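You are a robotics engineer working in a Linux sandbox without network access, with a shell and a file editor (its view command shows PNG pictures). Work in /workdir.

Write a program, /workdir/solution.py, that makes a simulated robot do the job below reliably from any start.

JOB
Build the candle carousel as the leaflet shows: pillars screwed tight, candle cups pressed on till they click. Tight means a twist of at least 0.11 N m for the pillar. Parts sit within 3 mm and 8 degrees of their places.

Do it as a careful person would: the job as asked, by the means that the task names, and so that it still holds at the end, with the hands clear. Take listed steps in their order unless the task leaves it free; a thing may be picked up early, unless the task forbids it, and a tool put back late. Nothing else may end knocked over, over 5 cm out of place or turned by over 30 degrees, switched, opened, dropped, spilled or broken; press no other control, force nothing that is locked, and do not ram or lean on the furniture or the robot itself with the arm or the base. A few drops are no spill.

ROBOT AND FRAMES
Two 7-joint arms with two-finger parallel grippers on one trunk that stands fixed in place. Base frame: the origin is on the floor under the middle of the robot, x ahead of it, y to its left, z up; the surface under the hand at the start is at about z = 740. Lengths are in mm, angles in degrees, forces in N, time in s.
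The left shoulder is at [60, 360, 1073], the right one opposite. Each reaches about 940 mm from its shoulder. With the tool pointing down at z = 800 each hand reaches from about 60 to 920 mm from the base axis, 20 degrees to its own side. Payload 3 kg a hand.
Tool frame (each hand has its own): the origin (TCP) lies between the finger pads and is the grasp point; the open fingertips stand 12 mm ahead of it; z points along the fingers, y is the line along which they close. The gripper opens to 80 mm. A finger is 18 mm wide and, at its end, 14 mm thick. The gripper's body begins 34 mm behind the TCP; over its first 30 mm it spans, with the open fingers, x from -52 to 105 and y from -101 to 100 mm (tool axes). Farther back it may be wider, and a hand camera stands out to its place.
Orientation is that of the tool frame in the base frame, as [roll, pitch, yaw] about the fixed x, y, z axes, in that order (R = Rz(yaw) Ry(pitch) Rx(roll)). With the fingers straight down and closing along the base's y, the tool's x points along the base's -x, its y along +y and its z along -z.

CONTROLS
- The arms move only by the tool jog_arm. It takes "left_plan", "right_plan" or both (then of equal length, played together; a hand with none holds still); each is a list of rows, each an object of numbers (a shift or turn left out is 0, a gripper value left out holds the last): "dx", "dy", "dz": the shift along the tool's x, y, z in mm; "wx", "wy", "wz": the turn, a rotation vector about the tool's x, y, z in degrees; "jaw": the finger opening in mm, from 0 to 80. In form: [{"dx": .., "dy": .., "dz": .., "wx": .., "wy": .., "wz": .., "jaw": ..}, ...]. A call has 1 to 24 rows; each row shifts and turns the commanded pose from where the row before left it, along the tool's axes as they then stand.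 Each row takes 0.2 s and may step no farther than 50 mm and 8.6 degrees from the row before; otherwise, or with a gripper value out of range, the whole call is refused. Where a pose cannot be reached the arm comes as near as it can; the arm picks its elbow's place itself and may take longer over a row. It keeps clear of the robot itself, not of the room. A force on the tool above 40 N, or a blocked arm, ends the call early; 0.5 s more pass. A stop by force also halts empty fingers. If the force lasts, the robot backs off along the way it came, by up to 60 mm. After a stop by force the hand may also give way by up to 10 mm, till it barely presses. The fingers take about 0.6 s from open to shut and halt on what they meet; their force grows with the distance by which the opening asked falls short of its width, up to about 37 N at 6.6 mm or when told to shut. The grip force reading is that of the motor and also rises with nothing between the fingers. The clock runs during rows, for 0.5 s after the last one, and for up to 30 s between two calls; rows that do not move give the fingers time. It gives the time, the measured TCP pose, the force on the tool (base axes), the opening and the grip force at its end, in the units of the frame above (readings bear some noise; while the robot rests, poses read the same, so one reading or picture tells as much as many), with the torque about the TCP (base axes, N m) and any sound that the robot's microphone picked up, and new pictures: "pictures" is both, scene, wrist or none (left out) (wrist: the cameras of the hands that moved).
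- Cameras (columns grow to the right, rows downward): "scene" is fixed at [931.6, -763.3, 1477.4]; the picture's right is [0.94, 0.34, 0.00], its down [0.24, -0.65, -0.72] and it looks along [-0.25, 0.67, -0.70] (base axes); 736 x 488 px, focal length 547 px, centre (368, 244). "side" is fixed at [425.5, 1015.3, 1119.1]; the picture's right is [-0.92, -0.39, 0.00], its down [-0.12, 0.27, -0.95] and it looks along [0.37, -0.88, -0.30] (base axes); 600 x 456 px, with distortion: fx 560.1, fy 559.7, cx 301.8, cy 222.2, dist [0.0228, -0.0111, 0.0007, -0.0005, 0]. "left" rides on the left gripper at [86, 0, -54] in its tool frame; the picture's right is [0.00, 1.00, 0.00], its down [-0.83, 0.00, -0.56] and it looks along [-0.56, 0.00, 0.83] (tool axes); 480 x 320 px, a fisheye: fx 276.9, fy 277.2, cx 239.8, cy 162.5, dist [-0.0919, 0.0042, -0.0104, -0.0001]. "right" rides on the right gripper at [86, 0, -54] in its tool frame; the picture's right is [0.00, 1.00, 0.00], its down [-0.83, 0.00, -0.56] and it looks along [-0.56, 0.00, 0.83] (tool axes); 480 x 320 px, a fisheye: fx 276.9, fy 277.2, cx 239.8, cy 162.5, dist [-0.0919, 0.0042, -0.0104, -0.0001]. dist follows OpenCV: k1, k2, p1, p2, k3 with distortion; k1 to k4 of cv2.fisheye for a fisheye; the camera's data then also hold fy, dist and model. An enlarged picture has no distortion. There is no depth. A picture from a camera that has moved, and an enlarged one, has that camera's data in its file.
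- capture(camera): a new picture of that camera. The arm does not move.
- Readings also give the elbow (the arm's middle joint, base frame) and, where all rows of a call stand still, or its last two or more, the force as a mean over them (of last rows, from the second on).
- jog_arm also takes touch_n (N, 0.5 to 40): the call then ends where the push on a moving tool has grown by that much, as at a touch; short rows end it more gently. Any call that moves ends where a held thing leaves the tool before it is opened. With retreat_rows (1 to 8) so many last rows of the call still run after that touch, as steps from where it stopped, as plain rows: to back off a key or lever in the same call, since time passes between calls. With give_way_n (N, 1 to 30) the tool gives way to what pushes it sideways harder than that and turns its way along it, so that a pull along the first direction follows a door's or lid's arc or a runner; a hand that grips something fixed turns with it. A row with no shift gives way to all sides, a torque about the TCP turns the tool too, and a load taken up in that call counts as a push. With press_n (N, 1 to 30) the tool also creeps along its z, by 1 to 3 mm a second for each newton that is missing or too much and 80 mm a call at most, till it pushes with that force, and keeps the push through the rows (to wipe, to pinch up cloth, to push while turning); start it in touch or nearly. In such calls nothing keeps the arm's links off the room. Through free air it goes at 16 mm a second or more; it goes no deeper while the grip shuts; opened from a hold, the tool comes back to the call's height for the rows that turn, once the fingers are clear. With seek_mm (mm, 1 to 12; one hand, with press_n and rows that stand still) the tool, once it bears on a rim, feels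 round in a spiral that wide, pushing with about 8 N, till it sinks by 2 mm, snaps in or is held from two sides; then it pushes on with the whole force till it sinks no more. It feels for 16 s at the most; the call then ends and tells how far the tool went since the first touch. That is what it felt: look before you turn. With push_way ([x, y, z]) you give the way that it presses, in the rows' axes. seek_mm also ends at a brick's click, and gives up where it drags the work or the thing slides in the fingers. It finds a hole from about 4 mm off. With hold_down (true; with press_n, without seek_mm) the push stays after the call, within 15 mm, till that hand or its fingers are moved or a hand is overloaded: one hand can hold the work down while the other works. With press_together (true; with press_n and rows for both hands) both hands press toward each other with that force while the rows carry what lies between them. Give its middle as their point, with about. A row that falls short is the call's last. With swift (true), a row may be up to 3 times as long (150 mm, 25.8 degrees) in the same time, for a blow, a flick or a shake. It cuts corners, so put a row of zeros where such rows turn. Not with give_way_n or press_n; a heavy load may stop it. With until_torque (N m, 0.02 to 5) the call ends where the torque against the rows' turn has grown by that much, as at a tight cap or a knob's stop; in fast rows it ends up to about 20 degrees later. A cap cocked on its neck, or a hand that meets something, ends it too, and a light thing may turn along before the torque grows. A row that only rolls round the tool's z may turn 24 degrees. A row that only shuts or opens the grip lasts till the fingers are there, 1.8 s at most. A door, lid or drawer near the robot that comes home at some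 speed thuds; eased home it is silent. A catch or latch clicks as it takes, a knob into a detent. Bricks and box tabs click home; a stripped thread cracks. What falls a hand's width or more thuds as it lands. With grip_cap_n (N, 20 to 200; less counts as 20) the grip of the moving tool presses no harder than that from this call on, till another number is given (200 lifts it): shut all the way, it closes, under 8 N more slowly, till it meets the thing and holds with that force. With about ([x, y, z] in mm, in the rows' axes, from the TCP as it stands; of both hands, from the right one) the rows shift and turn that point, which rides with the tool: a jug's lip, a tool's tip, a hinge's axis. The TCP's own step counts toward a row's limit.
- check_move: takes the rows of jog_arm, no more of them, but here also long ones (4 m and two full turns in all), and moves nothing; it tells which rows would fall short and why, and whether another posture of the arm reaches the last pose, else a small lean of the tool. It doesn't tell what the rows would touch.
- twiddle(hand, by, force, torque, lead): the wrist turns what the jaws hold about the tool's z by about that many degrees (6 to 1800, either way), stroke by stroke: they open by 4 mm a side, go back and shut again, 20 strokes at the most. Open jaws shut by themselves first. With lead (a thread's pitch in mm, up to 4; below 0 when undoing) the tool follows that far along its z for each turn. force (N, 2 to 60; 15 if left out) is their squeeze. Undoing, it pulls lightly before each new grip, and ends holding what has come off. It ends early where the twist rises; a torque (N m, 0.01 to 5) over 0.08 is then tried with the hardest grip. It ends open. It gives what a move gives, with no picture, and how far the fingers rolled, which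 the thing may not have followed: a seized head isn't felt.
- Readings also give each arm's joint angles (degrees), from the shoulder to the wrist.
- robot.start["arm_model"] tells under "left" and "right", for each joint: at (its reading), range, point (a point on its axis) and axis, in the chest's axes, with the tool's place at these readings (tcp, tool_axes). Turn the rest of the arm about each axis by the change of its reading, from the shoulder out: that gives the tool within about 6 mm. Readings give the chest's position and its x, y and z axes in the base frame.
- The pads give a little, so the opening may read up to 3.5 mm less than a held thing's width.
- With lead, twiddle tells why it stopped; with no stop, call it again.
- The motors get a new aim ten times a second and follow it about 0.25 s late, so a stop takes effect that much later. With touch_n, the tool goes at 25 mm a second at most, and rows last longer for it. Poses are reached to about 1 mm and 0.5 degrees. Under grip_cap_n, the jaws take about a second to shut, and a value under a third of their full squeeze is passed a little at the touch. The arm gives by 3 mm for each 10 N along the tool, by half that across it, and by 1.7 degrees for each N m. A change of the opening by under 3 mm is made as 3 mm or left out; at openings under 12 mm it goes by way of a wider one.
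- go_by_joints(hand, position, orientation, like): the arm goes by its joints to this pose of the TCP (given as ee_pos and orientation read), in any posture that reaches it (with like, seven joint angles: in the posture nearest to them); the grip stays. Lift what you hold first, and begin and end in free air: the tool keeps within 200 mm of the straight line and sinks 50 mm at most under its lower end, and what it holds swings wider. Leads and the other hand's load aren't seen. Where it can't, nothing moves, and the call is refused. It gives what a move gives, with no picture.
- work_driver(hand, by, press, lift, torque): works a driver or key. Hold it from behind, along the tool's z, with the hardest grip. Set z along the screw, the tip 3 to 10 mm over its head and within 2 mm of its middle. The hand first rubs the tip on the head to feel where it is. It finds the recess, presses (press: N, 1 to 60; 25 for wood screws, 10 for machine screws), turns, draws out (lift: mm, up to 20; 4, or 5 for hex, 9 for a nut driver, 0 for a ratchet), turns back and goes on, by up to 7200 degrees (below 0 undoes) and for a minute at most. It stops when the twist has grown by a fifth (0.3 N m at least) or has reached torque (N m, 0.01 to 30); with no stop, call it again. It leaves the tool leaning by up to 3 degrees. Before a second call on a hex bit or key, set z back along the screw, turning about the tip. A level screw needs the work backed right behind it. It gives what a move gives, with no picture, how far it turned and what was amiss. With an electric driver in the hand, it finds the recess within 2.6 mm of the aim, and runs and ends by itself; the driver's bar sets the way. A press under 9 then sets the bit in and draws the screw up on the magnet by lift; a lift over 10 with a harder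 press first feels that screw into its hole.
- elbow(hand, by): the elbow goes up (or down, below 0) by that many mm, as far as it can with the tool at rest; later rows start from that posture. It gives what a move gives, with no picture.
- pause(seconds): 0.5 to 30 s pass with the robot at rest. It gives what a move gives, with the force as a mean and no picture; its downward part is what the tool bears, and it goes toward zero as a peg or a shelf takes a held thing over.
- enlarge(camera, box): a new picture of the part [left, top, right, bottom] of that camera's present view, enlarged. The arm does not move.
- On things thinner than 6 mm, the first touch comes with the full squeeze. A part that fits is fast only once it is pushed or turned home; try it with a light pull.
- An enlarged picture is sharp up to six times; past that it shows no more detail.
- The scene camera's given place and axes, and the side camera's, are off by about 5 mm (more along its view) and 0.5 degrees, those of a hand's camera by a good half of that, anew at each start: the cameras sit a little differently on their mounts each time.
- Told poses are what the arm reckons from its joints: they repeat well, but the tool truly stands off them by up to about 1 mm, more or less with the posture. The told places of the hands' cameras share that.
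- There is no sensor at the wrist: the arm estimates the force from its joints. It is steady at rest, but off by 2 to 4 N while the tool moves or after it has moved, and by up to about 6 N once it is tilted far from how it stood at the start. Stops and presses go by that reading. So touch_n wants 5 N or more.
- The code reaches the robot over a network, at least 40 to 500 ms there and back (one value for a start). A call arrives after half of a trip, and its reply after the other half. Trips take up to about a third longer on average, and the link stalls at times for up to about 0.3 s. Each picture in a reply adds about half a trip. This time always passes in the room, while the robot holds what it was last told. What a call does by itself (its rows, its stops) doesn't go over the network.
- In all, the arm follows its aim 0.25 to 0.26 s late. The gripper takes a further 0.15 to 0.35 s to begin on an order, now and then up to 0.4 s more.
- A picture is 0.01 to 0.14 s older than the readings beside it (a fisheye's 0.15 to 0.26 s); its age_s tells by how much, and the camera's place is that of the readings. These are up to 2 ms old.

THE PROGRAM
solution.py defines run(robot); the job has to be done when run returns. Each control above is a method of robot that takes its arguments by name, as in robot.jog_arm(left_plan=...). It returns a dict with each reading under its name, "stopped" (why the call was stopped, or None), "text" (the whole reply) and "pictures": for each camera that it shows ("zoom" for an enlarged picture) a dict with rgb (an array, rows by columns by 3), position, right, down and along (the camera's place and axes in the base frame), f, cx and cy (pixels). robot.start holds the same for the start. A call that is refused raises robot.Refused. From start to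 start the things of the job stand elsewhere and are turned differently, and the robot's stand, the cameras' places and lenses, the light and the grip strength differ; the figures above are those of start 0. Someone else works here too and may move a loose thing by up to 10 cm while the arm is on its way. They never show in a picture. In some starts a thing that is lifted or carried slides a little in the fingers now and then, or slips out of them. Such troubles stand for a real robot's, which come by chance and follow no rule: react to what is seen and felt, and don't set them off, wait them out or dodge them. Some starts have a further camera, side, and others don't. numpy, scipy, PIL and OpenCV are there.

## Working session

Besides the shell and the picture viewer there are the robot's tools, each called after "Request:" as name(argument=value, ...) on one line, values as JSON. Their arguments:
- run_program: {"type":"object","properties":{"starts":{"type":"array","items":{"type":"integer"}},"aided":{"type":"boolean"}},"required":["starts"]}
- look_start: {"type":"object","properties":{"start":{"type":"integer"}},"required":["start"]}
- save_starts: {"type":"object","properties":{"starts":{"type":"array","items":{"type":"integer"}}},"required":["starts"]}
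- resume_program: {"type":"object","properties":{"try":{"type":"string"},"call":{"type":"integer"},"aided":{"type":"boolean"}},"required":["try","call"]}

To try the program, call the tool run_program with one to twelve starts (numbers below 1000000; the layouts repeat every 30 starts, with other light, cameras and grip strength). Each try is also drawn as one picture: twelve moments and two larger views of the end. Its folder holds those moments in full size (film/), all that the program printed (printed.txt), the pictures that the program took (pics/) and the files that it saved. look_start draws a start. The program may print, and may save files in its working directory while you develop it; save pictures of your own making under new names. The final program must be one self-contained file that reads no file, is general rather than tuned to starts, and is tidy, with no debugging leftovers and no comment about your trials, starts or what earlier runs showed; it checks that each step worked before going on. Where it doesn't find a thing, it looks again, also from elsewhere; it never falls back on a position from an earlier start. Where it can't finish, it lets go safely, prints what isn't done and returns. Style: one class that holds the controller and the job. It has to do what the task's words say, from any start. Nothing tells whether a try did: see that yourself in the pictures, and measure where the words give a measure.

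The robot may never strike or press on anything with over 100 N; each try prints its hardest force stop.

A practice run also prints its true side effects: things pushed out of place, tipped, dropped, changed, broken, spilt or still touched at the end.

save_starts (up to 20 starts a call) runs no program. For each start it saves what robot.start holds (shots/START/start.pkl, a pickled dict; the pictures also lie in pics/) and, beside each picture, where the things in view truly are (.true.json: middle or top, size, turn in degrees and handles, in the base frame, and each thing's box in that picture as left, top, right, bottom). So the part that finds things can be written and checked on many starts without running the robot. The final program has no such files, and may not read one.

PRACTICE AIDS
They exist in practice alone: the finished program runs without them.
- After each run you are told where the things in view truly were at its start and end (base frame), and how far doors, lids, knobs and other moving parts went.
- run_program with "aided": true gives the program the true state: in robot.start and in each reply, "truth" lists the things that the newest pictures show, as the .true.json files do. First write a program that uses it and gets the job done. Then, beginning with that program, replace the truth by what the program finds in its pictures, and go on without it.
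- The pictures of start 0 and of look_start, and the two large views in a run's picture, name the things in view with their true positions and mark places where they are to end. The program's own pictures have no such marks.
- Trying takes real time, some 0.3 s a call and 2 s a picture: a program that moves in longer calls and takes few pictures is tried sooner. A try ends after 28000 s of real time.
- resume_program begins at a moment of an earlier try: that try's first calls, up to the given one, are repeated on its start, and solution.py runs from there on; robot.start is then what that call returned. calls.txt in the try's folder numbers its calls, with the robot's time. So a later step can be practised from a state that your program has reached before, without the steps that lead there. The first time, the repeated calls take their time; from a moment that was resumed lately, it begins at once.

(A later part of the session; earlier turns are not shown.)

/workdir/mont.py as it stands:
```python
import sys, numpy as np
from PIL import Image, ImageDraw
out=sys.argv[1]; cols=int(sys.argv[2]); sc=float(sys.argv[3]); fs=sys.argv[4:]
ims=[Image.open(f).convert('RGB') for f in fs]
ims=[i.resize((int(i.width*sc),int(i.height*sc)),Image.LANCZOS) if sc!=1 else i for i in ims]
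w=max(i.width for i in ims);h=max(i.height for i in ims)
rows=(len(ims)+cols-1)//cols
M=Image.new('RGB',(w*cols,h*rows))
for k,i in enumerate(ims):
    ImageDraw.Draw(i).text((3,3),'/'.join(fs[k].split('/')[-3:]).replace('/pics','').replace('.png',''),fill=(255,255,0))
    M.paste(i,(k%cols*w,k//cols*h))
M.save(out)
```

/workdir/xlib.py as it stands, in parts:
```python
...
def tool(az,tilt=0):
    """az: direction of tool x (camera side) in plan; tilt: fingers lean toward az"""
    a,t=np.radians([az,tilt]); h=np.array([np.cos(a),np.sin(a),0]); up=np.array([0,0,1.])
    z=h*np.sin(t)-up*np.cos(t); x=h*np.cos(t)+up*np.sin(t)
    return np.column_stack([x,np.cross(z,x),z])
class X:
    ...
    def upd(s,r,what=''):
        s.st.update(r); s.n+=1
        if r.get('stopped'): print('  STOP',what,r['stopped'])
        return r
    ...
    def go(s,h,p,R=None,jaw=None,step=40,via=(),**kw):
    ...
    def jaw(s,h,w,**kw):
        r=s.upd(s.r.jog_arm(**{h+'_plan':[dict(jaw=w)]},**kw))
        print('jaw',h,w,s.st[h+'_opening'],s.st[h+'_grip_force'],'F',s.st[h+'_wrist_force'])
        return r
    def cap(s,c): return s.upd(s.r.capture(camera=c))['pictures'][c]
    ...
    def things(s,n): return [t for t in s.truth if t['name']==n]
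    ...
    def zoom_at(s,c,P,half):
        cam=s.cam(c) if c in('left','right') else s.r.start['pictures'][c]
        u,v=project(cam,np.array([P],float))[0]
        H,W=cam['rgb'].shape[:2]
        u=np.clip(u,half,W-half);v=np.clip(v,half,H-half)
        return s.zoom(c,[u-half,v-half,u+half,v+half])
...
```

View /tmp/a.png

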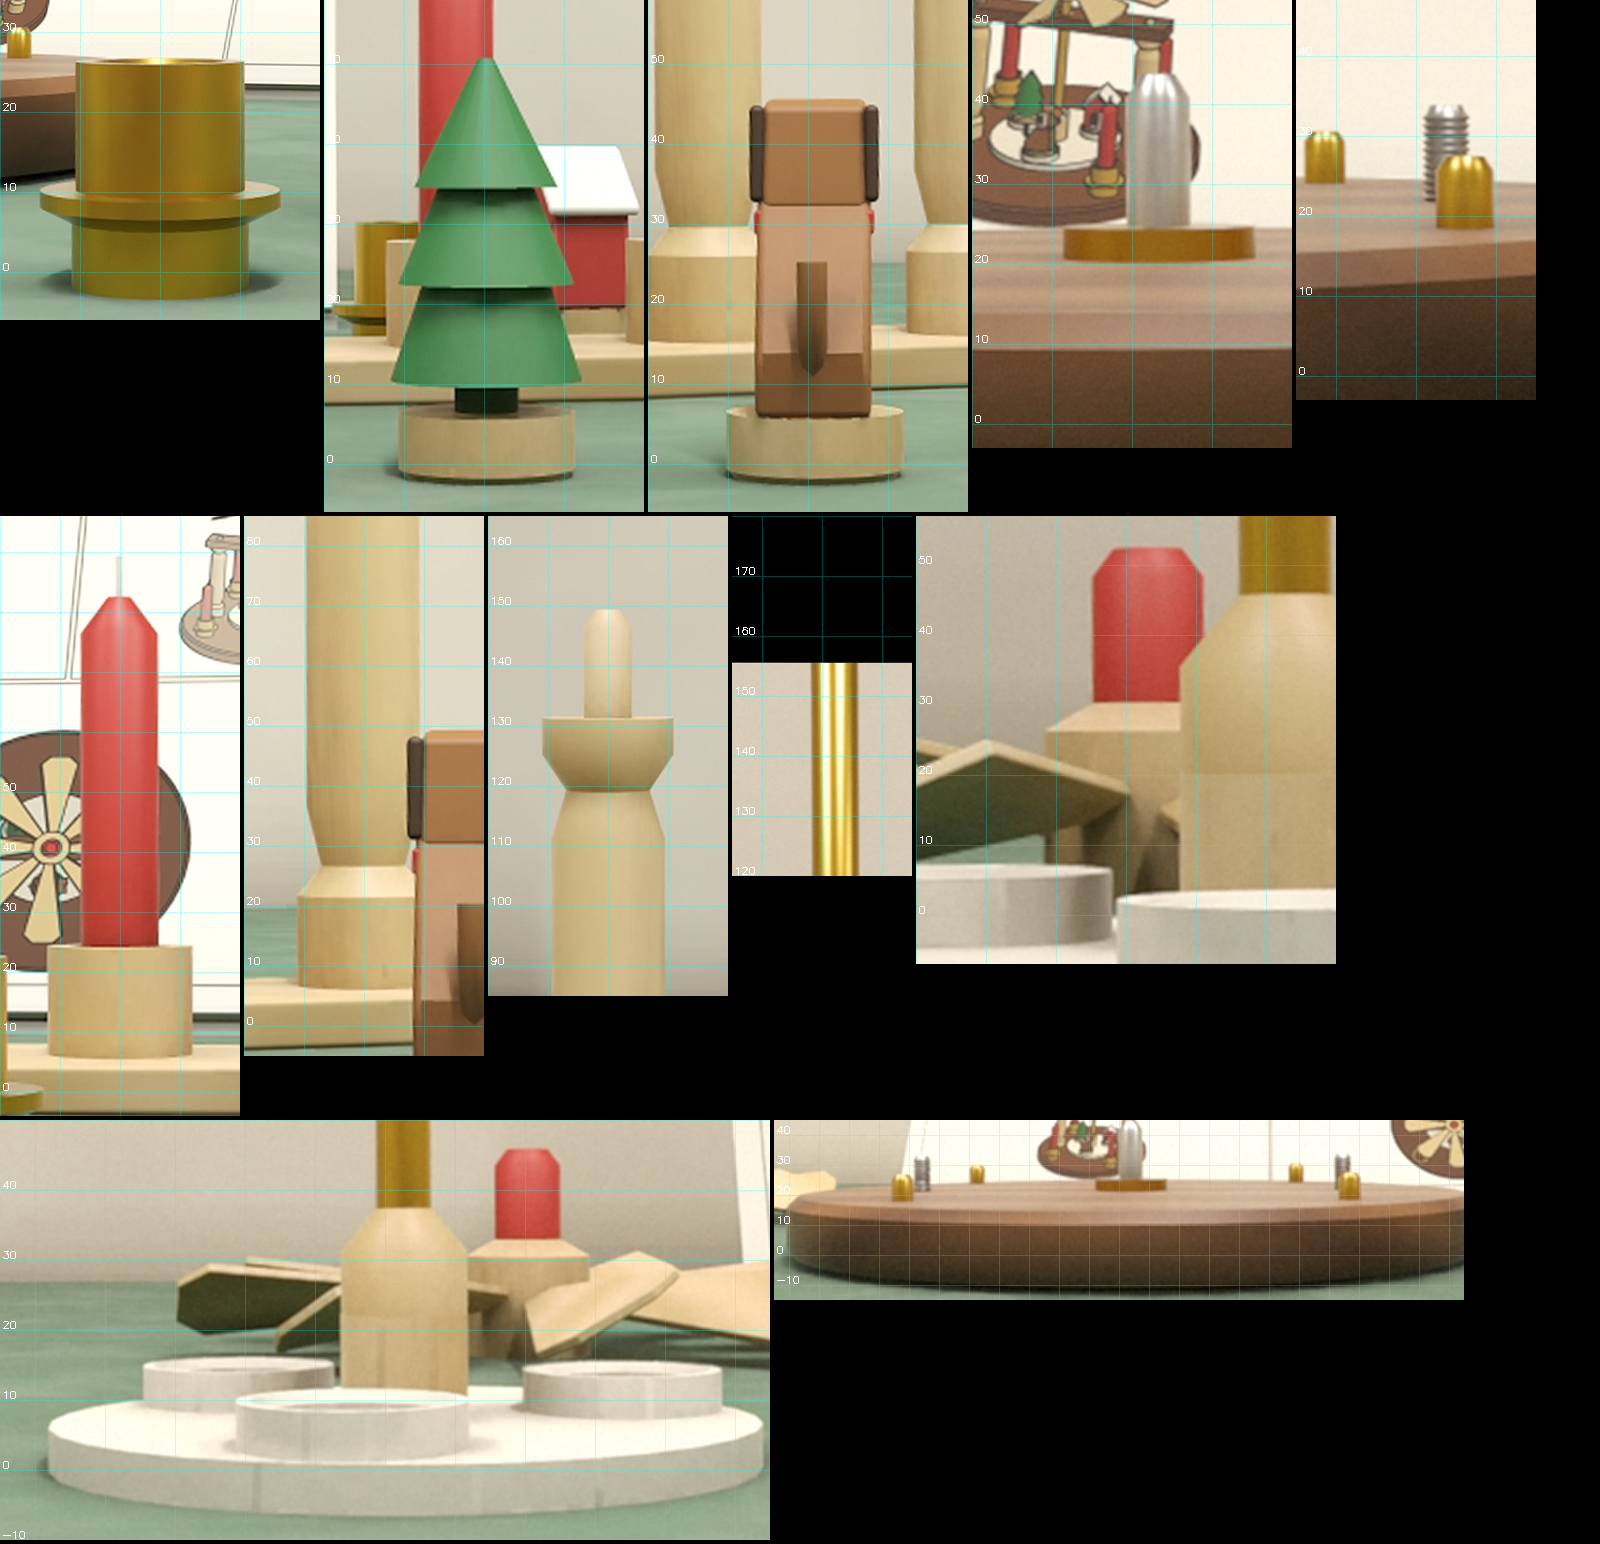

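View /tmp/b.png

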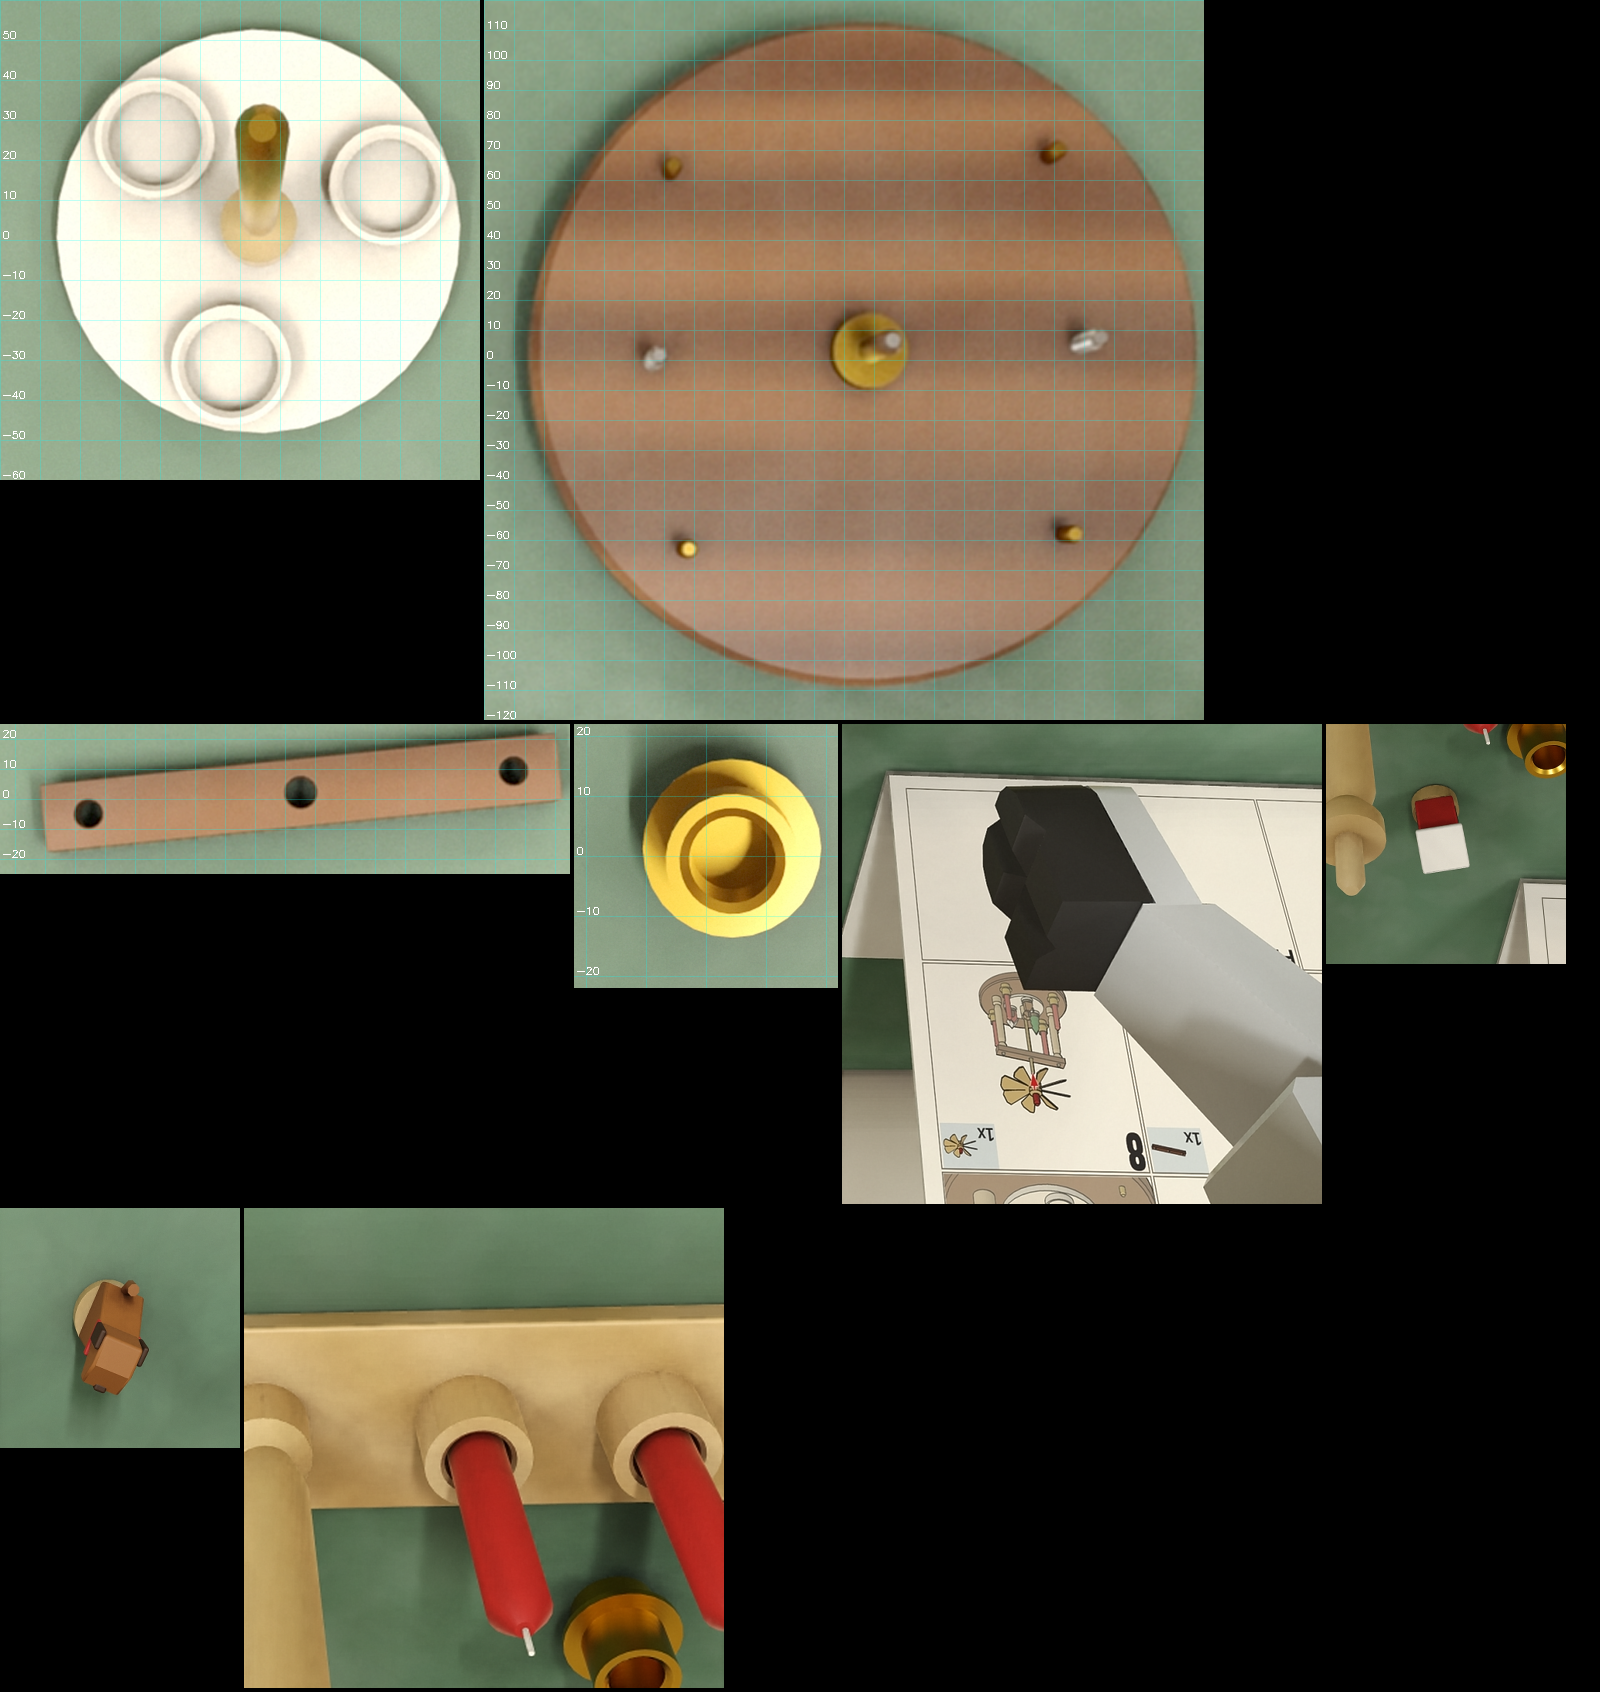

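```bash
cd /workdir; cat > e1.py <<'E'
def run(robot):
    x=X(robot); x.truth=robot.start['truth']
    b=np.array(x.things('carousel base')[0]['centre']); h='left'
    T=tool(160,-20)
    x.go(h,[b[0],b[1],900],T,jaw=30)
    x.go(h,[b[0],b[1],779],T)
    x.jaw(h,0)
    x.go(h,[b[0],b[1],785],T,step=3)
    print(robot.pause(seconds=1)['text'])
    x.go(h,[750,20,785],tool(200,-20),step=10)
    x.go(h,[750,20,770],tool(200,-20),touch_n=8)
    print(x.st['text'])
    x.jaw(h,30)
    x.go(h,[750,20,950])
    print(x.cap('scene') is None, x.things('carousel base'),x.st['truth'][0])
E
cat xlib.py e1.py > solution.py
```

```text
(no output)
```

Request:
run_program(starts=[25], aided=true)

```text
start 25: the program ran to its end; ended at 15 s after 10 calls; force stops 0; side effects: none; picture: runs/007_start25/film.png
truly, at the start (base frame, mm): carousel base middle [825.0, 20.0, 761.0], turned -2.0 degrees; carousel platter middle [622.0, 126.0, 825.0], turned -108.0 degrees; dog figure middle [645.0, -435.0, 763.0], turned 31.0 degrees; doghouse figure middle [635.0, -382.0, 762.0], turned 109.0 degrees; fir tree figure middle [873.0, -287.0, 766.0], turned -28.0 degrees; crossbeam middle [624.0, 402.0, 746.0], turned -77.0 degrees; fan wheel middle [816.0, 341.0, 765.0], turned 69.0 degrees; red candle middle [759.0, -185.0, 786.0], turned -83.0 degrees; red candle middle [764.0, -226.0, 786.0], turned -83.0 degrees; red candle middle [769.0, -268.0, 786.0], turned -83.0 degrees; red candle middle [774.0, -310.0, 786.0], turned -83.0 degrees; pillar middle [780.0, -358.0, 819.0], turned 7.0 degrees; pillar middle [786.0, -407.0, 819.0], turned 7.0 degrees; candle cup middle [633.0, -79.0, 754.0], turned 63.0 degrees; candle cup middle [757.0, -511.0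, 754.0], turned -148.0 degrees; candle cup middle [605.0, 28.0, 754.0], turned -92.0 degrees
truly, at the end (base frame, mm): carousel base middle [749.0, 20.0, 761.0], turned 34.0 degrees; carousel platter middle [622.0, 126.0, 825.0], turned -108.0 degrees; dog figure middle [645.0, -435.0, 763.0], turned 31.0 degrees; doghouse figure middle [635.0, -382.0, 762.0], turned 109.0 degrees; fir tree figure middle [873.0, -287.0, 766.0], turned -28.0 degrees; crossbeam middle [624.0, 402.0, 746.0], turned -77.0 degrees; fan wheel middle [816.0, 341.0, 765.0], turned 69.0 degrees; red candle middle [759.0, -185.0, 786.0], turned -83.0 degrees; red candle middle [764.0, -226.0, 786.0], turned -83.0 degrees; red candle middle [769.0, -268.0, 786.0], turned -83.0 degrees; red candle middle [774.0, -310.0, 786.0], turned -83.0 degrees; pillar middle [780.0, -358.0, 819.0], turned 7.0 degrees; pillar middle [786.0, -407.0, 819.0], turned 7.0 degrees; candle cup middle [633.0, -79.0, 754.0], turned 63.0 degrees; candle cup middle [757.0, -511.0, 754.0], turned -148.0 degrees; candle cup middle [605.0, 28.0, 754.0], turned -92.0 degrees
ce: [-1.11, -1.62, -2.62]
left_moment: [0.3, -0.01, 0.3]
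left_opening: 7.6
left_grip_force: 38.2
left_joint angles: [21.2, 69.2, 4.9, 56.8, -9.4, 34.3, 8.9]
left_elbow: [360.1, 236.1, 1107.9]
right_ee_pos: [446.1, -319.8, 1037.7]
right_orientation: [-179.9, -0.1, 180.0]
right_wrist_force: [0.1, -0.6, -1.7]
right_mean force: [0.07, -0.55, -1.78]
right_moment: [-0.15, -0.03, 0.02]
right_opening: 79.9
right_grip_force: 0.1
right_joint angles: [1.2, -25.9, 4.6, 150.1, 2.4, 55.8, 4.1]
right_elbow: [-3.9, -355.1, 1392.7]
chest position: [0.2, -0.0, 1073.3]
chest axes: [[1.0, 0.0, -0.0001], [0.0, 1.0, 0.0], [0.0001, 0.0, 1.0]]
go left [750  20 785] err [ 0.2  1.  -0.3] [-0.33  0.09 -0.1 ] F [0.4, 0.6, -3.2] M [0.0, 0.12, 0.09] j [38.7, 57.2, -14.1, 79.5, -6.8, 31.7, 57.6] t 10.7
  STOP go stopped in row 1 (left hand): the force on the tool changed by as much as was asked; the commanded pose now lies on the row's line, as far along as the tool got
go left [750  20 770] err [-0.1 -0.1  8.9] [-0.16  0.16 -0.13] F [0.3, -0.1, -1.1] M [-0.15, -0.1, 0.19] j [38.8, 58.1, -14.1, 78.8, -6.8, 31.7, 57.8] t 12.0
time_s: 12.0
left_ee_pos: [749.9, 19.9, 778.9]
left_orientation: [-179.9, 19.8, -160.1]
left_wrist_force: [0.3, -0.1, -1.1]
left_moment: [-0.15, -0.1, 0.19]
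left_opening: 7.6
left_grip_force: 39.0
left_joint angles: [38.8, 58.1, -14.1, 78.8, -6.8, 31.7, 57.8]
left_elbow: [315.1, 180.9, 1172.1]
right_ee_pos: [446.0, -319.9, 1037.7]
right_orientation: [-179.9, -0.1, 180.0]
right_wrist_force: [0.1, -0.5, -1.8]
right_moment: [-0.11, -0.05, 0.03]
right_opening: 79.9
right_grip_force: 0.0
right_joint angles: [1.2, -25.9, 4.6, 150.2, 2.4, 55.8, 4.1]
right_elbow: [-3.9, -355.1, 1392.7]
left joints allow a turn about the tool's z of: [290.0, -80.0]
chest position: [0.2, -0.0, 1073.3]
chest axes: [[1.0, 0.0, -0.0001], [0.0, 1.0, 0.0], [0.0001, 0.0, 1.0]]
stopped in row 1 (left hand): the force on the tool changed by as much as was asked; the commanded pose now lies on the row's line, as far along as the tool got
jaw left 30 29.7 0.0 F [0.2, -0.3, 2.4]
go left [750  20 950] err [-1.  -0.3  0. ] None F [0.2, -1.5, 0.7] M [0.1, 0.08, 0.21] j [40.0, 41.0, -14.8, 82.0, -7.4, 45.1, 54.3] t 14.9
False [{'name': 'carousel base', 'centre': [825.0, 20.0, 761.0], 'size': [220.0, 220.0, 43.0], 'yaw': -2.0, 'tilt': 0, 'foot_top_z': [740.0, 783.0]}] {'name': 'carousel base', 'centre': [749.0, 20.0, 761.0], 'size': [220.0, 220.0, 43.0], 'yaw': 34.0, 'tilt': 0, 'foot_top_z': [740.0, 783.0]}
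```

```bash
cd /workdir; cat > e1.py <<'E'
import pickle
def brief(r,h):
    return ' | '.join(l for l in r['text'].split('\n') if not any(l.startswith(k) for k in ('chest','left' if h=='right' else 'right',h+'_elbow')))
def run(robot):
    x=X(robot); x.truth=robot.start['truth']; S={}
    def shot(name,h,P,half): S[name]=(x.zoom_at(h,P,half),P)
    h='right'
    r=x.upd(robot.go_by_joints(hand='left',position=[600,330,1000],orientation=[180,0,180]));print(brief(r,'left'))
    x.go('left',[640,260,900],tool(250,50))
    x.go(h,[798,-285,950],tool(190),jaw=34)
    x.go(h,[798,-285,748+121],tool(190))
    x.jaw(h,0)
    x.go(h,[798,-285,900],step=10)
    shot('held',h,[798,-285,850],110)
    x.go(h,[798,-285,1000])
    x.go(h,[739.5,16,1000],tool(210))
    x.go(h,[739.5,16,897])
    shot('hover',h,[739.5,16,772],40)
    shot('hoverL','left',[739.5,16,772],30)
    x.go(h,[739.5,16,878],touch_n=6)
    print(brief(x.st,h))
    shot('touchL','left',[739.5,16,772],30)
    r=x.upd(robot.jog_arm(right_plan=[{}]*3,press_n=8,seek_mm=4)); print(brief(r,h))
    shot('seekL','left',[739.5,16,772],30)
    for i in range(3):
        r=x.upd(robot.twiddle(hand=h,by=1800,force=15,torque=0.15,lead=1.25)); print(brief(r,h))
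        shot('twL%d'%i,'left',[739.5,16,772],30)
        print([t for t in x.cap('left') and x.st['truth'] if t['name'] in('pillar','carousel base')])
    pickle.dump(S,open('dims.pkl','wb'))
E
cat xlib.py e1.py > solution.py
```

```text
(no output)
```

Request:
run_program(starts=[3], aided=true)

```text
start 3: the program ran to its end; ended at 147 s after 25 calls; force stops 0; side effects: none; picture: runs/008_start3/film.png
truly, at the start (base frame, mm): carousel base middle [737.0, 87.0, 761.0], turned -88.0 degrees; carousel platter middle [652.0, 346.0, 825.0], turned 18.0 degrees; dog figure middle [668.0, -257.0, 763.0], turned -21.0 degrees; doghouse figure middle [912.0, -233.0, 762.0], turned -167.0 degrees; fir tree figure middle [678.0, -186.0, 766.0], turned 17.0 degrees; crossbeam middle [651.0, 572.0, 746.0], turned 96.0 degrees; fan wheel middle [849.0, 314.0, 765.0], turned -82.0 degrees; red candle middle [795.0, -111.0, 786.0], turned -89.0 degrees; red candle middle [796.0, -153.0, 786.0], turned -89.0 degrees; red candle middle [796.0, -195.0, 786.0], turned -89.0 degrees; red candle middle [797.0, -237.0, 786.0], turned -89.0 degrees; pillar middle [798.0, -285.0, 819.0], turned 1.0 degrees; pillar middle [799.0, -335.0, 819.0], turned 1.0 degrees; candle cup middle [594.0, -77.0, 754.0], turned 11.0 degrees; candle cup middle [585.0, 185.0, 754.0], turned -167.0 degrees; candle cup middle [676.0, -97.0, 754.0], turned -66.0 degrees
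truly, at the end (base frame, mm): carousel base middle [794.0, -29.0, 761.0], turned 142.0 degrees; carousel platter middle [650.0, 347.0, 825.0], turned 18.0 degrees; dog figure middle [668.0, -257.0, 763.0], turned -21.0 degrees; doghouse figure middle [912.0, -233.0, 762.0], turned -167.0 degrees; fir tree figure middle [678.0, -186.0, 766.0], turned 17.0 degrees; crossbeam middle [651.0, 572.0, 746.0], turned 96.0 degrees; fan wheel middle [849.0, 314.0, 765.0], turned -82.0 degrees; red candle middle [761.0, -166.0, 786.0], turned -81.0 degrees; red candle middle [767.0, -208.0, 786.0], turned -83.0 degrees; red candle middle [773.0, -249.0, 786.0], turned -82.0 degrees; red candle middle [778.0, -291.0, 786.0], turned -81.0 degrees; pillar middle [739.0, 13.0, 832.0], turned -108.0 degrees; pillar middle [792.0, -388.0, 819.0], turned 8.0 degrees; candle cup middle [594.0, -77.0, 754.0], turned 11.0 degrees; candle cup middle [585.0, 185.0, 754.0], turned -167.0 degrees; candle cup middle [676.0, -97.0, 754.0], turned -66.0 degrees
n: [-179.7, 0.5, 99.8] | right_wrist_force: [0.4, 0.4, -0.1] | right_mean force: [0.51, 0.64, -0.23] | right_moment: [0.0, 0.18, -0.05] | right_opening: 29.5 | right_grip_force: 0.1 | right_joint angles: [35.4, 56.2, -10.8, 60.3, 9.5, 64.7, 105.4] | fingers rolled: 1010.0 | strokes: 7
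[{'name': 'carousel base', 'centre': [740.0, 86.0, 761.0], 'size': [220.0, 220.0, 43.0], 'yaw': -91.0, 'tilt': 0, 'foot_top_z': [740.0, 783.0]}, {'name': 'pillar', 'centre': [738.0, 16.0, 832.0], 'size': [22.0, 22.0, 143.0], 'yaw': 86.0, 'tilt': 0, 'foot_top_z': [760.0, 903.0]}, {'name': 'pillar', 'centre': [799.0, -335.0, 819.0], 'size': [22.0, 22.0, 143.0], 'yaw': 1.0, 'tilt': 0, 'foot_top_z': [748.0, 891.0]}]
  STOP  the twist at the wrist rose to the torque asked for
time_s: 133.5 | right_ee_pos: [737.9, 16.2, 880.6] | right_orientation: [179.7, -0.9, -90.7] | right_wrist_force: [2.3, -1.1, -0.5] | right_mean force: [2.32, -1.09, -0.44] | right_moment: [0.19, 0.27, 0.06] | right_opening: 29.5 | right_grip_force: 0.0 | right_joint angles: [20.1, 57.2, 15.7, 59.4, -15.1, 65.9, -54.1] | fingers rolled: 185.0 | strokes: 4 | stopped: the twist at the wrist rose to the torque asked for
[{'name': 'carousel base', 'centre': [792.0, -31.0, 761.0], 'size': [220.0, 220.0, 43.0], 'yaw': 140.0, 'tilt': 0, 'foot_top_z': [740.0, 783.0]}, {'name': 'pillar', 'centre': [738.0, 14.0, 832.0], 'size': [22.0, 22.0, 143.0], 'yaw': -106.0, 'tilt': 0, 'foot_top_z': [760.0, 903.0]}, {'name': 'pillar', 'centre': [792.0, -388.0, 819.0], 'size': [22.0, 22.0, 143.0], 'yaw': 8.0, 'tilt': 0, 'foot_top_z': [748.0, 891.0]}]
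  STOP  the twist at the wrist rose to the torque asked for
time_s: 146.0 | right_ee_pos: [738.2, 15.9, 880.7] | right_orientation: [179.8, -1.0, -92.4] | right_wrist_force: [0.6, 0.5, -0.8] | right_mean force: [0.55, 0.42, -0.69] | right_moment: [-0.07, 0.18, -0.04] | right_opening: 29.5 | right_grip_force: 0.1 | right_joint angles: [20.3, 57.1, 15.3, 59.4, -14.9, 65.8, -52.5] | fingers rolled: 2.0 | strokes: 2 | stopped: the twist at the wrist rose to the torque asked for
[{'name': 'carousel base', 'centre': [794.0, -29.0, 761.0], 'size': [220.0, 220.0, 43.0], 'yaw': 142.0, 'tilt': 0, 'foot_top_z': [740.0, 783.0]}, {'name': 'pillar', 'centre': [739.0, 13.0, 832.0], 'size': [22.0, 22.0, 143.0], 'yaw': -108.0, 'tilt': 0, 'foot_top_z': [760.0, 903.0]}, {'name': 'pillar', 'centre': [792.0, -388.0, 819.0], 'size': [22.0, 22.0, 143.0], 'yaw': 8.0, 'tilt': 0, 'foot_top_z': [748.0, 891.0]}]
```

```bash
cd /workdir; cut -c1-900 $(ls -d runs/* | tail -1)/printed.txt | head -14
```

```text
time_s: 2.0 | left_ee_pos: [599.4, 329.2, 1000.9] | left_orientation: [180.0, 0.0, 180.0] | left_wrist_force: [-1.1, -0.5, 0.7] | left_moment: [0.17, 0.0, -0.05] | left_opening: 79.9 | left_grip_force: 0.1 | left_joint angles: [6.8, 3.4, -3.6, 125.3, 0.3, 51.3, 3.0]
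go left [640 260 900] err [ 0.8 -0.1 -0.3] [-0.04 -0.12 -0.05] F [-1.2, 1.4, 1.5] M [0.18, 0.02, 0.16] j [-5.8, 32.0, 3.2, 103.5, 45.3, 74.8, 42.5] t 5.7
go right [ 798 -285  950] err [0.1 0.2 1.4] [ 0.2   0.03 -0.2 ] F [0.6, -0.3, -0.8] M [-0.03, -0.03, 0.19] j [3.1, 42.2, 3.8, 73.8, -2.6, 64.2, -2.8] t 8.3
go right [ 798 -285  869] err [0.5 0.2 0. ] [-0.2  -0.04  0.3 ] F [1.0, 0.6, -0.8] M [-0.05, 0.12, 0.01] j [3.4, 48.2, 3.3, 75.9, -3.3, 56.0, -2.8] t 9.7
jaw right 0 18.4 32.1 F [0.1, 1.1, -1.4]
go right [ 798 -285  900] err [-0.1 -0.4 -0.4] None F [1.0, 1.0, -0.7] M [-0.01, 0.02, 0.06] j [3.4, 45.5, 3.4, 75.9, -3.1, 58.8, -2.9] t 12.5
go right [ 798 -285 1000] err [0. 0. 1.] None F [1.2, 0.3, 0.4] M [-0.12, 0.19, 0.1] j [3.4, 39.7, 3.6, 70.6, -2.7, 69.8, -3.2] t 14.2
go right [ 739.5   16.  1000. ] err [ 0.5 -0.1 -0.9] [-0.21 -0.24 -0.3 ] F [0.9, 0.2, -0.4] M [0.11, 0.05, 0.2] j [23.9, 50.7, 9.8, 52.4, -8.0, 77.3, 2.2] t 16.5
go right [739.5  16.  897. ] err [-0.4  0.9  0.2] None F [-0.9, 0.6, 0.0] M [0.04, -0.12, -0.05] j [23.6, 54.8, 9.2, 60.3, -8.5, 65.3, 2.7] t 17.8
  STOP go stopped in row 1 (right hand): the force on the tool changed by as much as was asked; the commanded pose now lies on the row's line, as far along as the tool got
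go right [739.5  16.  878. ] err [-0.1  0.7  5.1] None F [-1.1, 0.2, 0.3] M [-0.03, -0.18, 0.06] j [23.6, 55.8, 9.1, 60.5, -8.6, 64.1, 2.8] t 20.2
time_s: 20.2 | right_ee_pos: [739.4, 16.7, 883.1] | right_orientation: [-179.8, 0.2, -150.2] | right_wrist_force: [-1.1, 0.2, 0.3] | right_moment: [-0.03, -0.18, 0.06] | right_opening: 18.4 | right_grip_force: 31.9 | right_joint angles: [23.6, 55.8, 9.1, 60.5, -8.6, 64.1, 2.8] | right joints allow a turn about the tool's z of: [130.0, -220.0] | stopped in row 1 (right hand): the force on the tool changed by as much as was asked; the commanded pose now lies on the row's line, as far along as the tool got
time_s: 37.8 | right_ee_pos: [739.8, 17.0, 882.7] | right_orientation: [-179.8, 0.4, -149.8] | right_wrist_force: [1.1, 0.7, 6.8] | right_mean force: [-0.26, 0.46, 7.99] | right_moment: [0.11, 0.1, 0.03] | right_opening: 18.4 | right_grip_force: 32.3 | right_joint angles: [23.7, 55.9, 9.0, 60.5, -8.5, 63.8, 2.3] | right joints allow a turn about the tool's z of: [130.0, -220.0] | the right tool went since the first touch: [0.6, 0.5, -0.6]
time_s: 99.5 | right_ee_pos: [738.1, 15.3, 880.1] | right_orientation: [-179.7, 0.5, 99.8] | right_wrist_force: [0.4, 0.4, -0.1] | right_mean force: [0.51, 0.64, -0.23] | right_moment: [0.0, 0.18, -0.05] | right_opening: 29.5 | right_grip_force: 0.1 | right_joint angles: [35.4, 56.2, -10.8, 60.3, 9.5, 64.7, 105.4] | fingers rolled: 1010.0 | strokes: 7
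```

```bash
cd /workdir; Z=(runs/008_start3/pics/*zoom.png); python3 mont.py /tmp/a.png 3 0.9 ${Z[@]:0:6}
```

```text
(no output)
```

View /tmp/a.png

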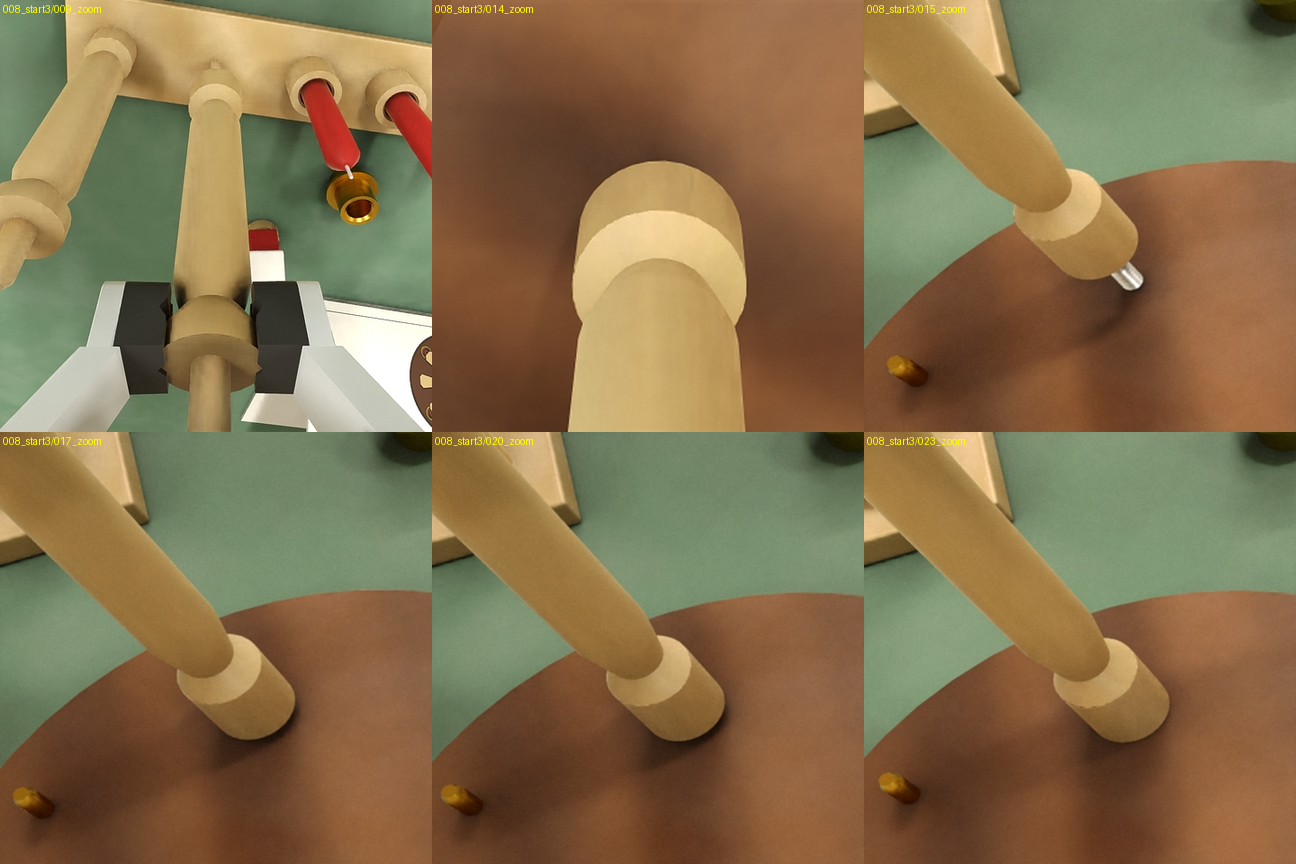

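```bash
cd /workdir; cat >> xlib.py <<'E'
def brief(r,h):
    return ' | '.join(l.replace(h+'_','') for l in r['text'].split('\n') if not any(l.startswith(k) for k in ('chest','left' if h=='right' else 'right',h+'_elbow',h+'_joint',h+' joints')))
E
cat > e1.py <<'E'
def run(robot):
    x=X(robot); x.truth=robot.start['truth']
    def yaw():
        x.cap('scene'); t=x.st['truth']
        print('   TRUE',[(q['name'],q['centre'],q['yaw'],q['tilt']) for q in t if q['name']=='carousel base' or q['name']=='pillar' and q['centre'][1]>-100])
    h='right'
    x.go('left',[734.5,158,1000],tool(100,-30),jaw=24)
    x.go('left',[734.5,158,777])
    x.jaw('left',0)
    x.go(h,[798,-285,950],tool(190),jaw=34)
    x.go(h,[798,-285,748+121],tool(190))
    x.jaw(h,0)
    x.go(h,[798,-285,920],step=20)
    for w,tq in ((24,.1),(-8,.05),(8,.1),(-24,.2),(2,.05)):
        r=x.upd(robot.jog_arm(right_plan=[dict(wz=w)]*4,until_torque=tq)); print('FREE',w,tq,brief(r,h))
    x.go(h,[739.5,16,920],tool(300))
    x.go(h,[739.5,16,897],tool(300))
    x.go(h,[739.5,16,878],touch_n=6)
    yaw()
    for i in range(5):
        r=x.upd(robot.jog_arm(right_plan=[dict(wz=20)]*12,press_n=5,until_torque=0.08)); print('TURN',brief(r,h))
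        yaw()
        if r['stopped']: break
        x.jaw(h,31)
        r=x.upd(robot.jog_arm(right_plan=[dict(wz=-24)]*10))
        x.jaw(h,0)
    for tq in (.11,.15,.2,.3):
        r=x.upd(robot.jog_arm(right_plan=[dict(wz=2)]*15,until_torque=tq)); print('TIGHT',tq,brief(r,h))
        yaw()
        x.jaw(h,31);x.jaw(h,0)
E
cat xlib.py e1.py > solution.py
```

```text
(no output)
```

Request:
run_program(starts=[3], aided=true)

```text
start 3: the program ran to its end; ended at 61 s after 34 calls; force stops 0; side effects: carousel base is still touched; carousel pillar is still touched; picture: runs/009_start3/film.png
truly, at the start (base frame, mm): carousel base middle [737.0, 87.0, 761.0], turned -88.0 degrees; carousel platter middle [652.0, 346.0, 825.0], turned 18.0 degrees; dog figure middle [668.0, -257.0, 763.0], turned -21.0 degrees; doghouse figure middle [912.0, -233.0, 762.0], turned -167.0 degrees; fir tree figure middle [678.0, -186.0, 766.0], turned 17.0 degrees; crossbeam middle [651.0, 572.0, 746.0], turned 96.0 degrees; fan wheel middle [849.0, 314.0, 765.0], turned -82.0 degrees; red candle middle [795.0, -111.0, 786.0], turned -89.0 degrees; red candle middle [796.0, -153.0, 786.0], turned -89.0 degrees; red candle middle [796.0, -195.0, 786.0], turned -89.0 degrees; red candle middle [797.0, -237.0, 786.0], turned -89.0 degrees; pillar middle [798.0, -285.0, 819.0], turned 1.0 degrees; pillar middle [799.0, -335.0, 819.0], turned 1.0 degrees; candle cup middle [594.0, -77.0, 754.0], turned 11.0 degrees; candle cup middle [585.0, 185.0, 754.0], turned -167.0 degrees; candle cup middle [676.0, -97.0, 754.0], turned -66.0 degrees
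truly, at the end (base frame, mm): carousel base middle [726.0, 87.0, 761.0], turned -97.0 degrees; carousel platter middle [652.0, 346.0, 825.0], turned 18.0 degrees; dog figure middle [668.0, -257.0, 763.0], turned -21.0 degrees; doghouse figure middle [912.0, -233.0, 762.0], turned -167.0 degrees; fir tree figure middle [678.0, -186.0, 766.0], turned 17.0 degrees; crossbeam middle [651.0, 572.0, 746.0], turned 96.0 degrees; fan wheel middle [849.0, 314.0, 765.0], turned -82.0 degrees; red candle middle [798.0, -93.0, 786.0], turned -89.0 degrees; red candle middle [799.0, -135.0, 786.0], turned -89.0 degrees; red candle middle [800.0, -177.0, 786.0], turned -89.0 degrees; red candle middle [803.0, -216.0, 786.0], turned -90.0 degrees; pillar middle [717.0, 17.0, 834.0], turned -129.0 degrees; pillar middle [802.0, -317.0, 819.0], turned 1.0 degrees; candle cup middle [594.0, -77.0, 754.0], turned 11.0 degrees; candle cup middle [585.0, 185.0, 754.0], turned -167.0 degrees; candle cup middle [676.0, -97.0, 754.0], turned -66.0 degrees
 got
go right [739.5  16.  878. ] err [-0.9  0.5  6.4] None F [1.1, 2.5, 3.0] M [0.01, 0.09, 0.1] j [15.7, 57.5, 22.8, 60.4, -21.0, 65.5, -82.6] t 27.4
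   TRUE [('carousel base', [737.0, 86.0, 761.0], -88.0, 0), ('pillar', [739.0, 16.0, 835.0], 110.0, 0)]
  STOP  stopped in row 10 (right hand): the torque grew by the amount asked; the commanded pose is now the measured one
TURN time_s: 30.9 | ee_pos: [739.6, 16.6, 883.4] | orientation: [-179.9, 0.2, 120.7] | wrist_force: [0.2, 1.6, -0.1] | moment: [-0.14, 0.06, 0.04] | opening: 18.4 | grip_force: 32.3 | stopped in row 10 (right hand): the torque grew by the amount asked; the commanded pose is now the measured one
   TRUE [('carousel base', [738.0, 86.0, 761.0], -88.0, 0), ('pillar', [740.0, 16.0, 834.0], -70.0, 0)]
  STOP  stopped in row 15 (right hand): the torque grew by the amount asked; the commanded pose is now the measured one
TIGHT 0.11 time_s: 35.9 | ee_pos: [739.6, 16.6, 883.3] | orientation: [-179.9, 0.2, 94.5] | wrist_force: [-1.3, 1.7, 1.2] | moment: [-0.18, -0.1, 0.09] | opening: 18.4 | grip_force: 31.9 | stopped in row 15 (right hand): the torque grew by the amount asked; the commanded pose is now the measured one
   TRUE [('carousel base', [738.0, 86.0, 761.0], -88.0, 0), ('pillar', [740.0, 16.0, 834.0], -96.0, 0)]
jaw right 31 31.3 0.0 F [-1.0, 1.5, 1.1]
jaw right 0 18.4 32.2 F [-1.1, 1.5, 1.2]
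TIGHT 0.15 time_s: 43.5 | ee_pos: [738.8, 16.8, 883.3] | orientation: [-179.9, 0.2, 67.9] | wrist_force: [-0.7, -0.1, 0.8] | moment: [0.11, 0.14, 0.18] | opening: 18.4 | grip_force: 31.6
   TRUE [('carousel base', [737.0, 86.0, 762.0], -88.0, 0), ('pillar', [739.0, 16.0, 834.0], -124.0, 0)]
jaw right 31 31.3 0.0 F [-1.1, 2.9, 0.9]
jaw right 0 18.4 32.1 F [-0.6, 2.3, 0.6]
TIGHT 0.2 time_s: 50.9 | ee_pos: [731.6, 16.8, 883.3] | orientation: [179.8, -0.6, 65.8] | wrist_force: [1.1, 0.1, 0.5] | moment: [0.47, 0.15, 0.15] | opening: 18.4 | grip_force: 31.6
   TRUE [('carousel base', [733.0, 86.0, 761.0], -91.0, 0), ('pillar', [732.0, 16.0, 834.0], -126.0, 0)]
jaw right 31 31.3 0.2 F [0.1, -0.3, 0.4]
jaw right 0 18.4 31.7 F [0.5, -0.4, 0.4]
TIGHT 0.3 time_s: 57.5 | ee_pos: [721.5, 21.8, 884.3] | orientation: [179.6, -1.1, 65.4] | wrist_force: [0.8, -8.6, 0.5] | moment: [0.09, 0.21, -0.01] | opening: 18.4 | grip_force: 31.8
   TRUE [('carousel base', [728.0, 90.0, 762.0], -96.0, 0), ('pillar', [722.0, 21.0, 835.0], -127.0, 0)]
jaw right 31 31.3 0.1 F [1.1, 1.0, 0.2]
jaw right 0 18.4 31.5 F [1.6, -0.5, 0.0]
```

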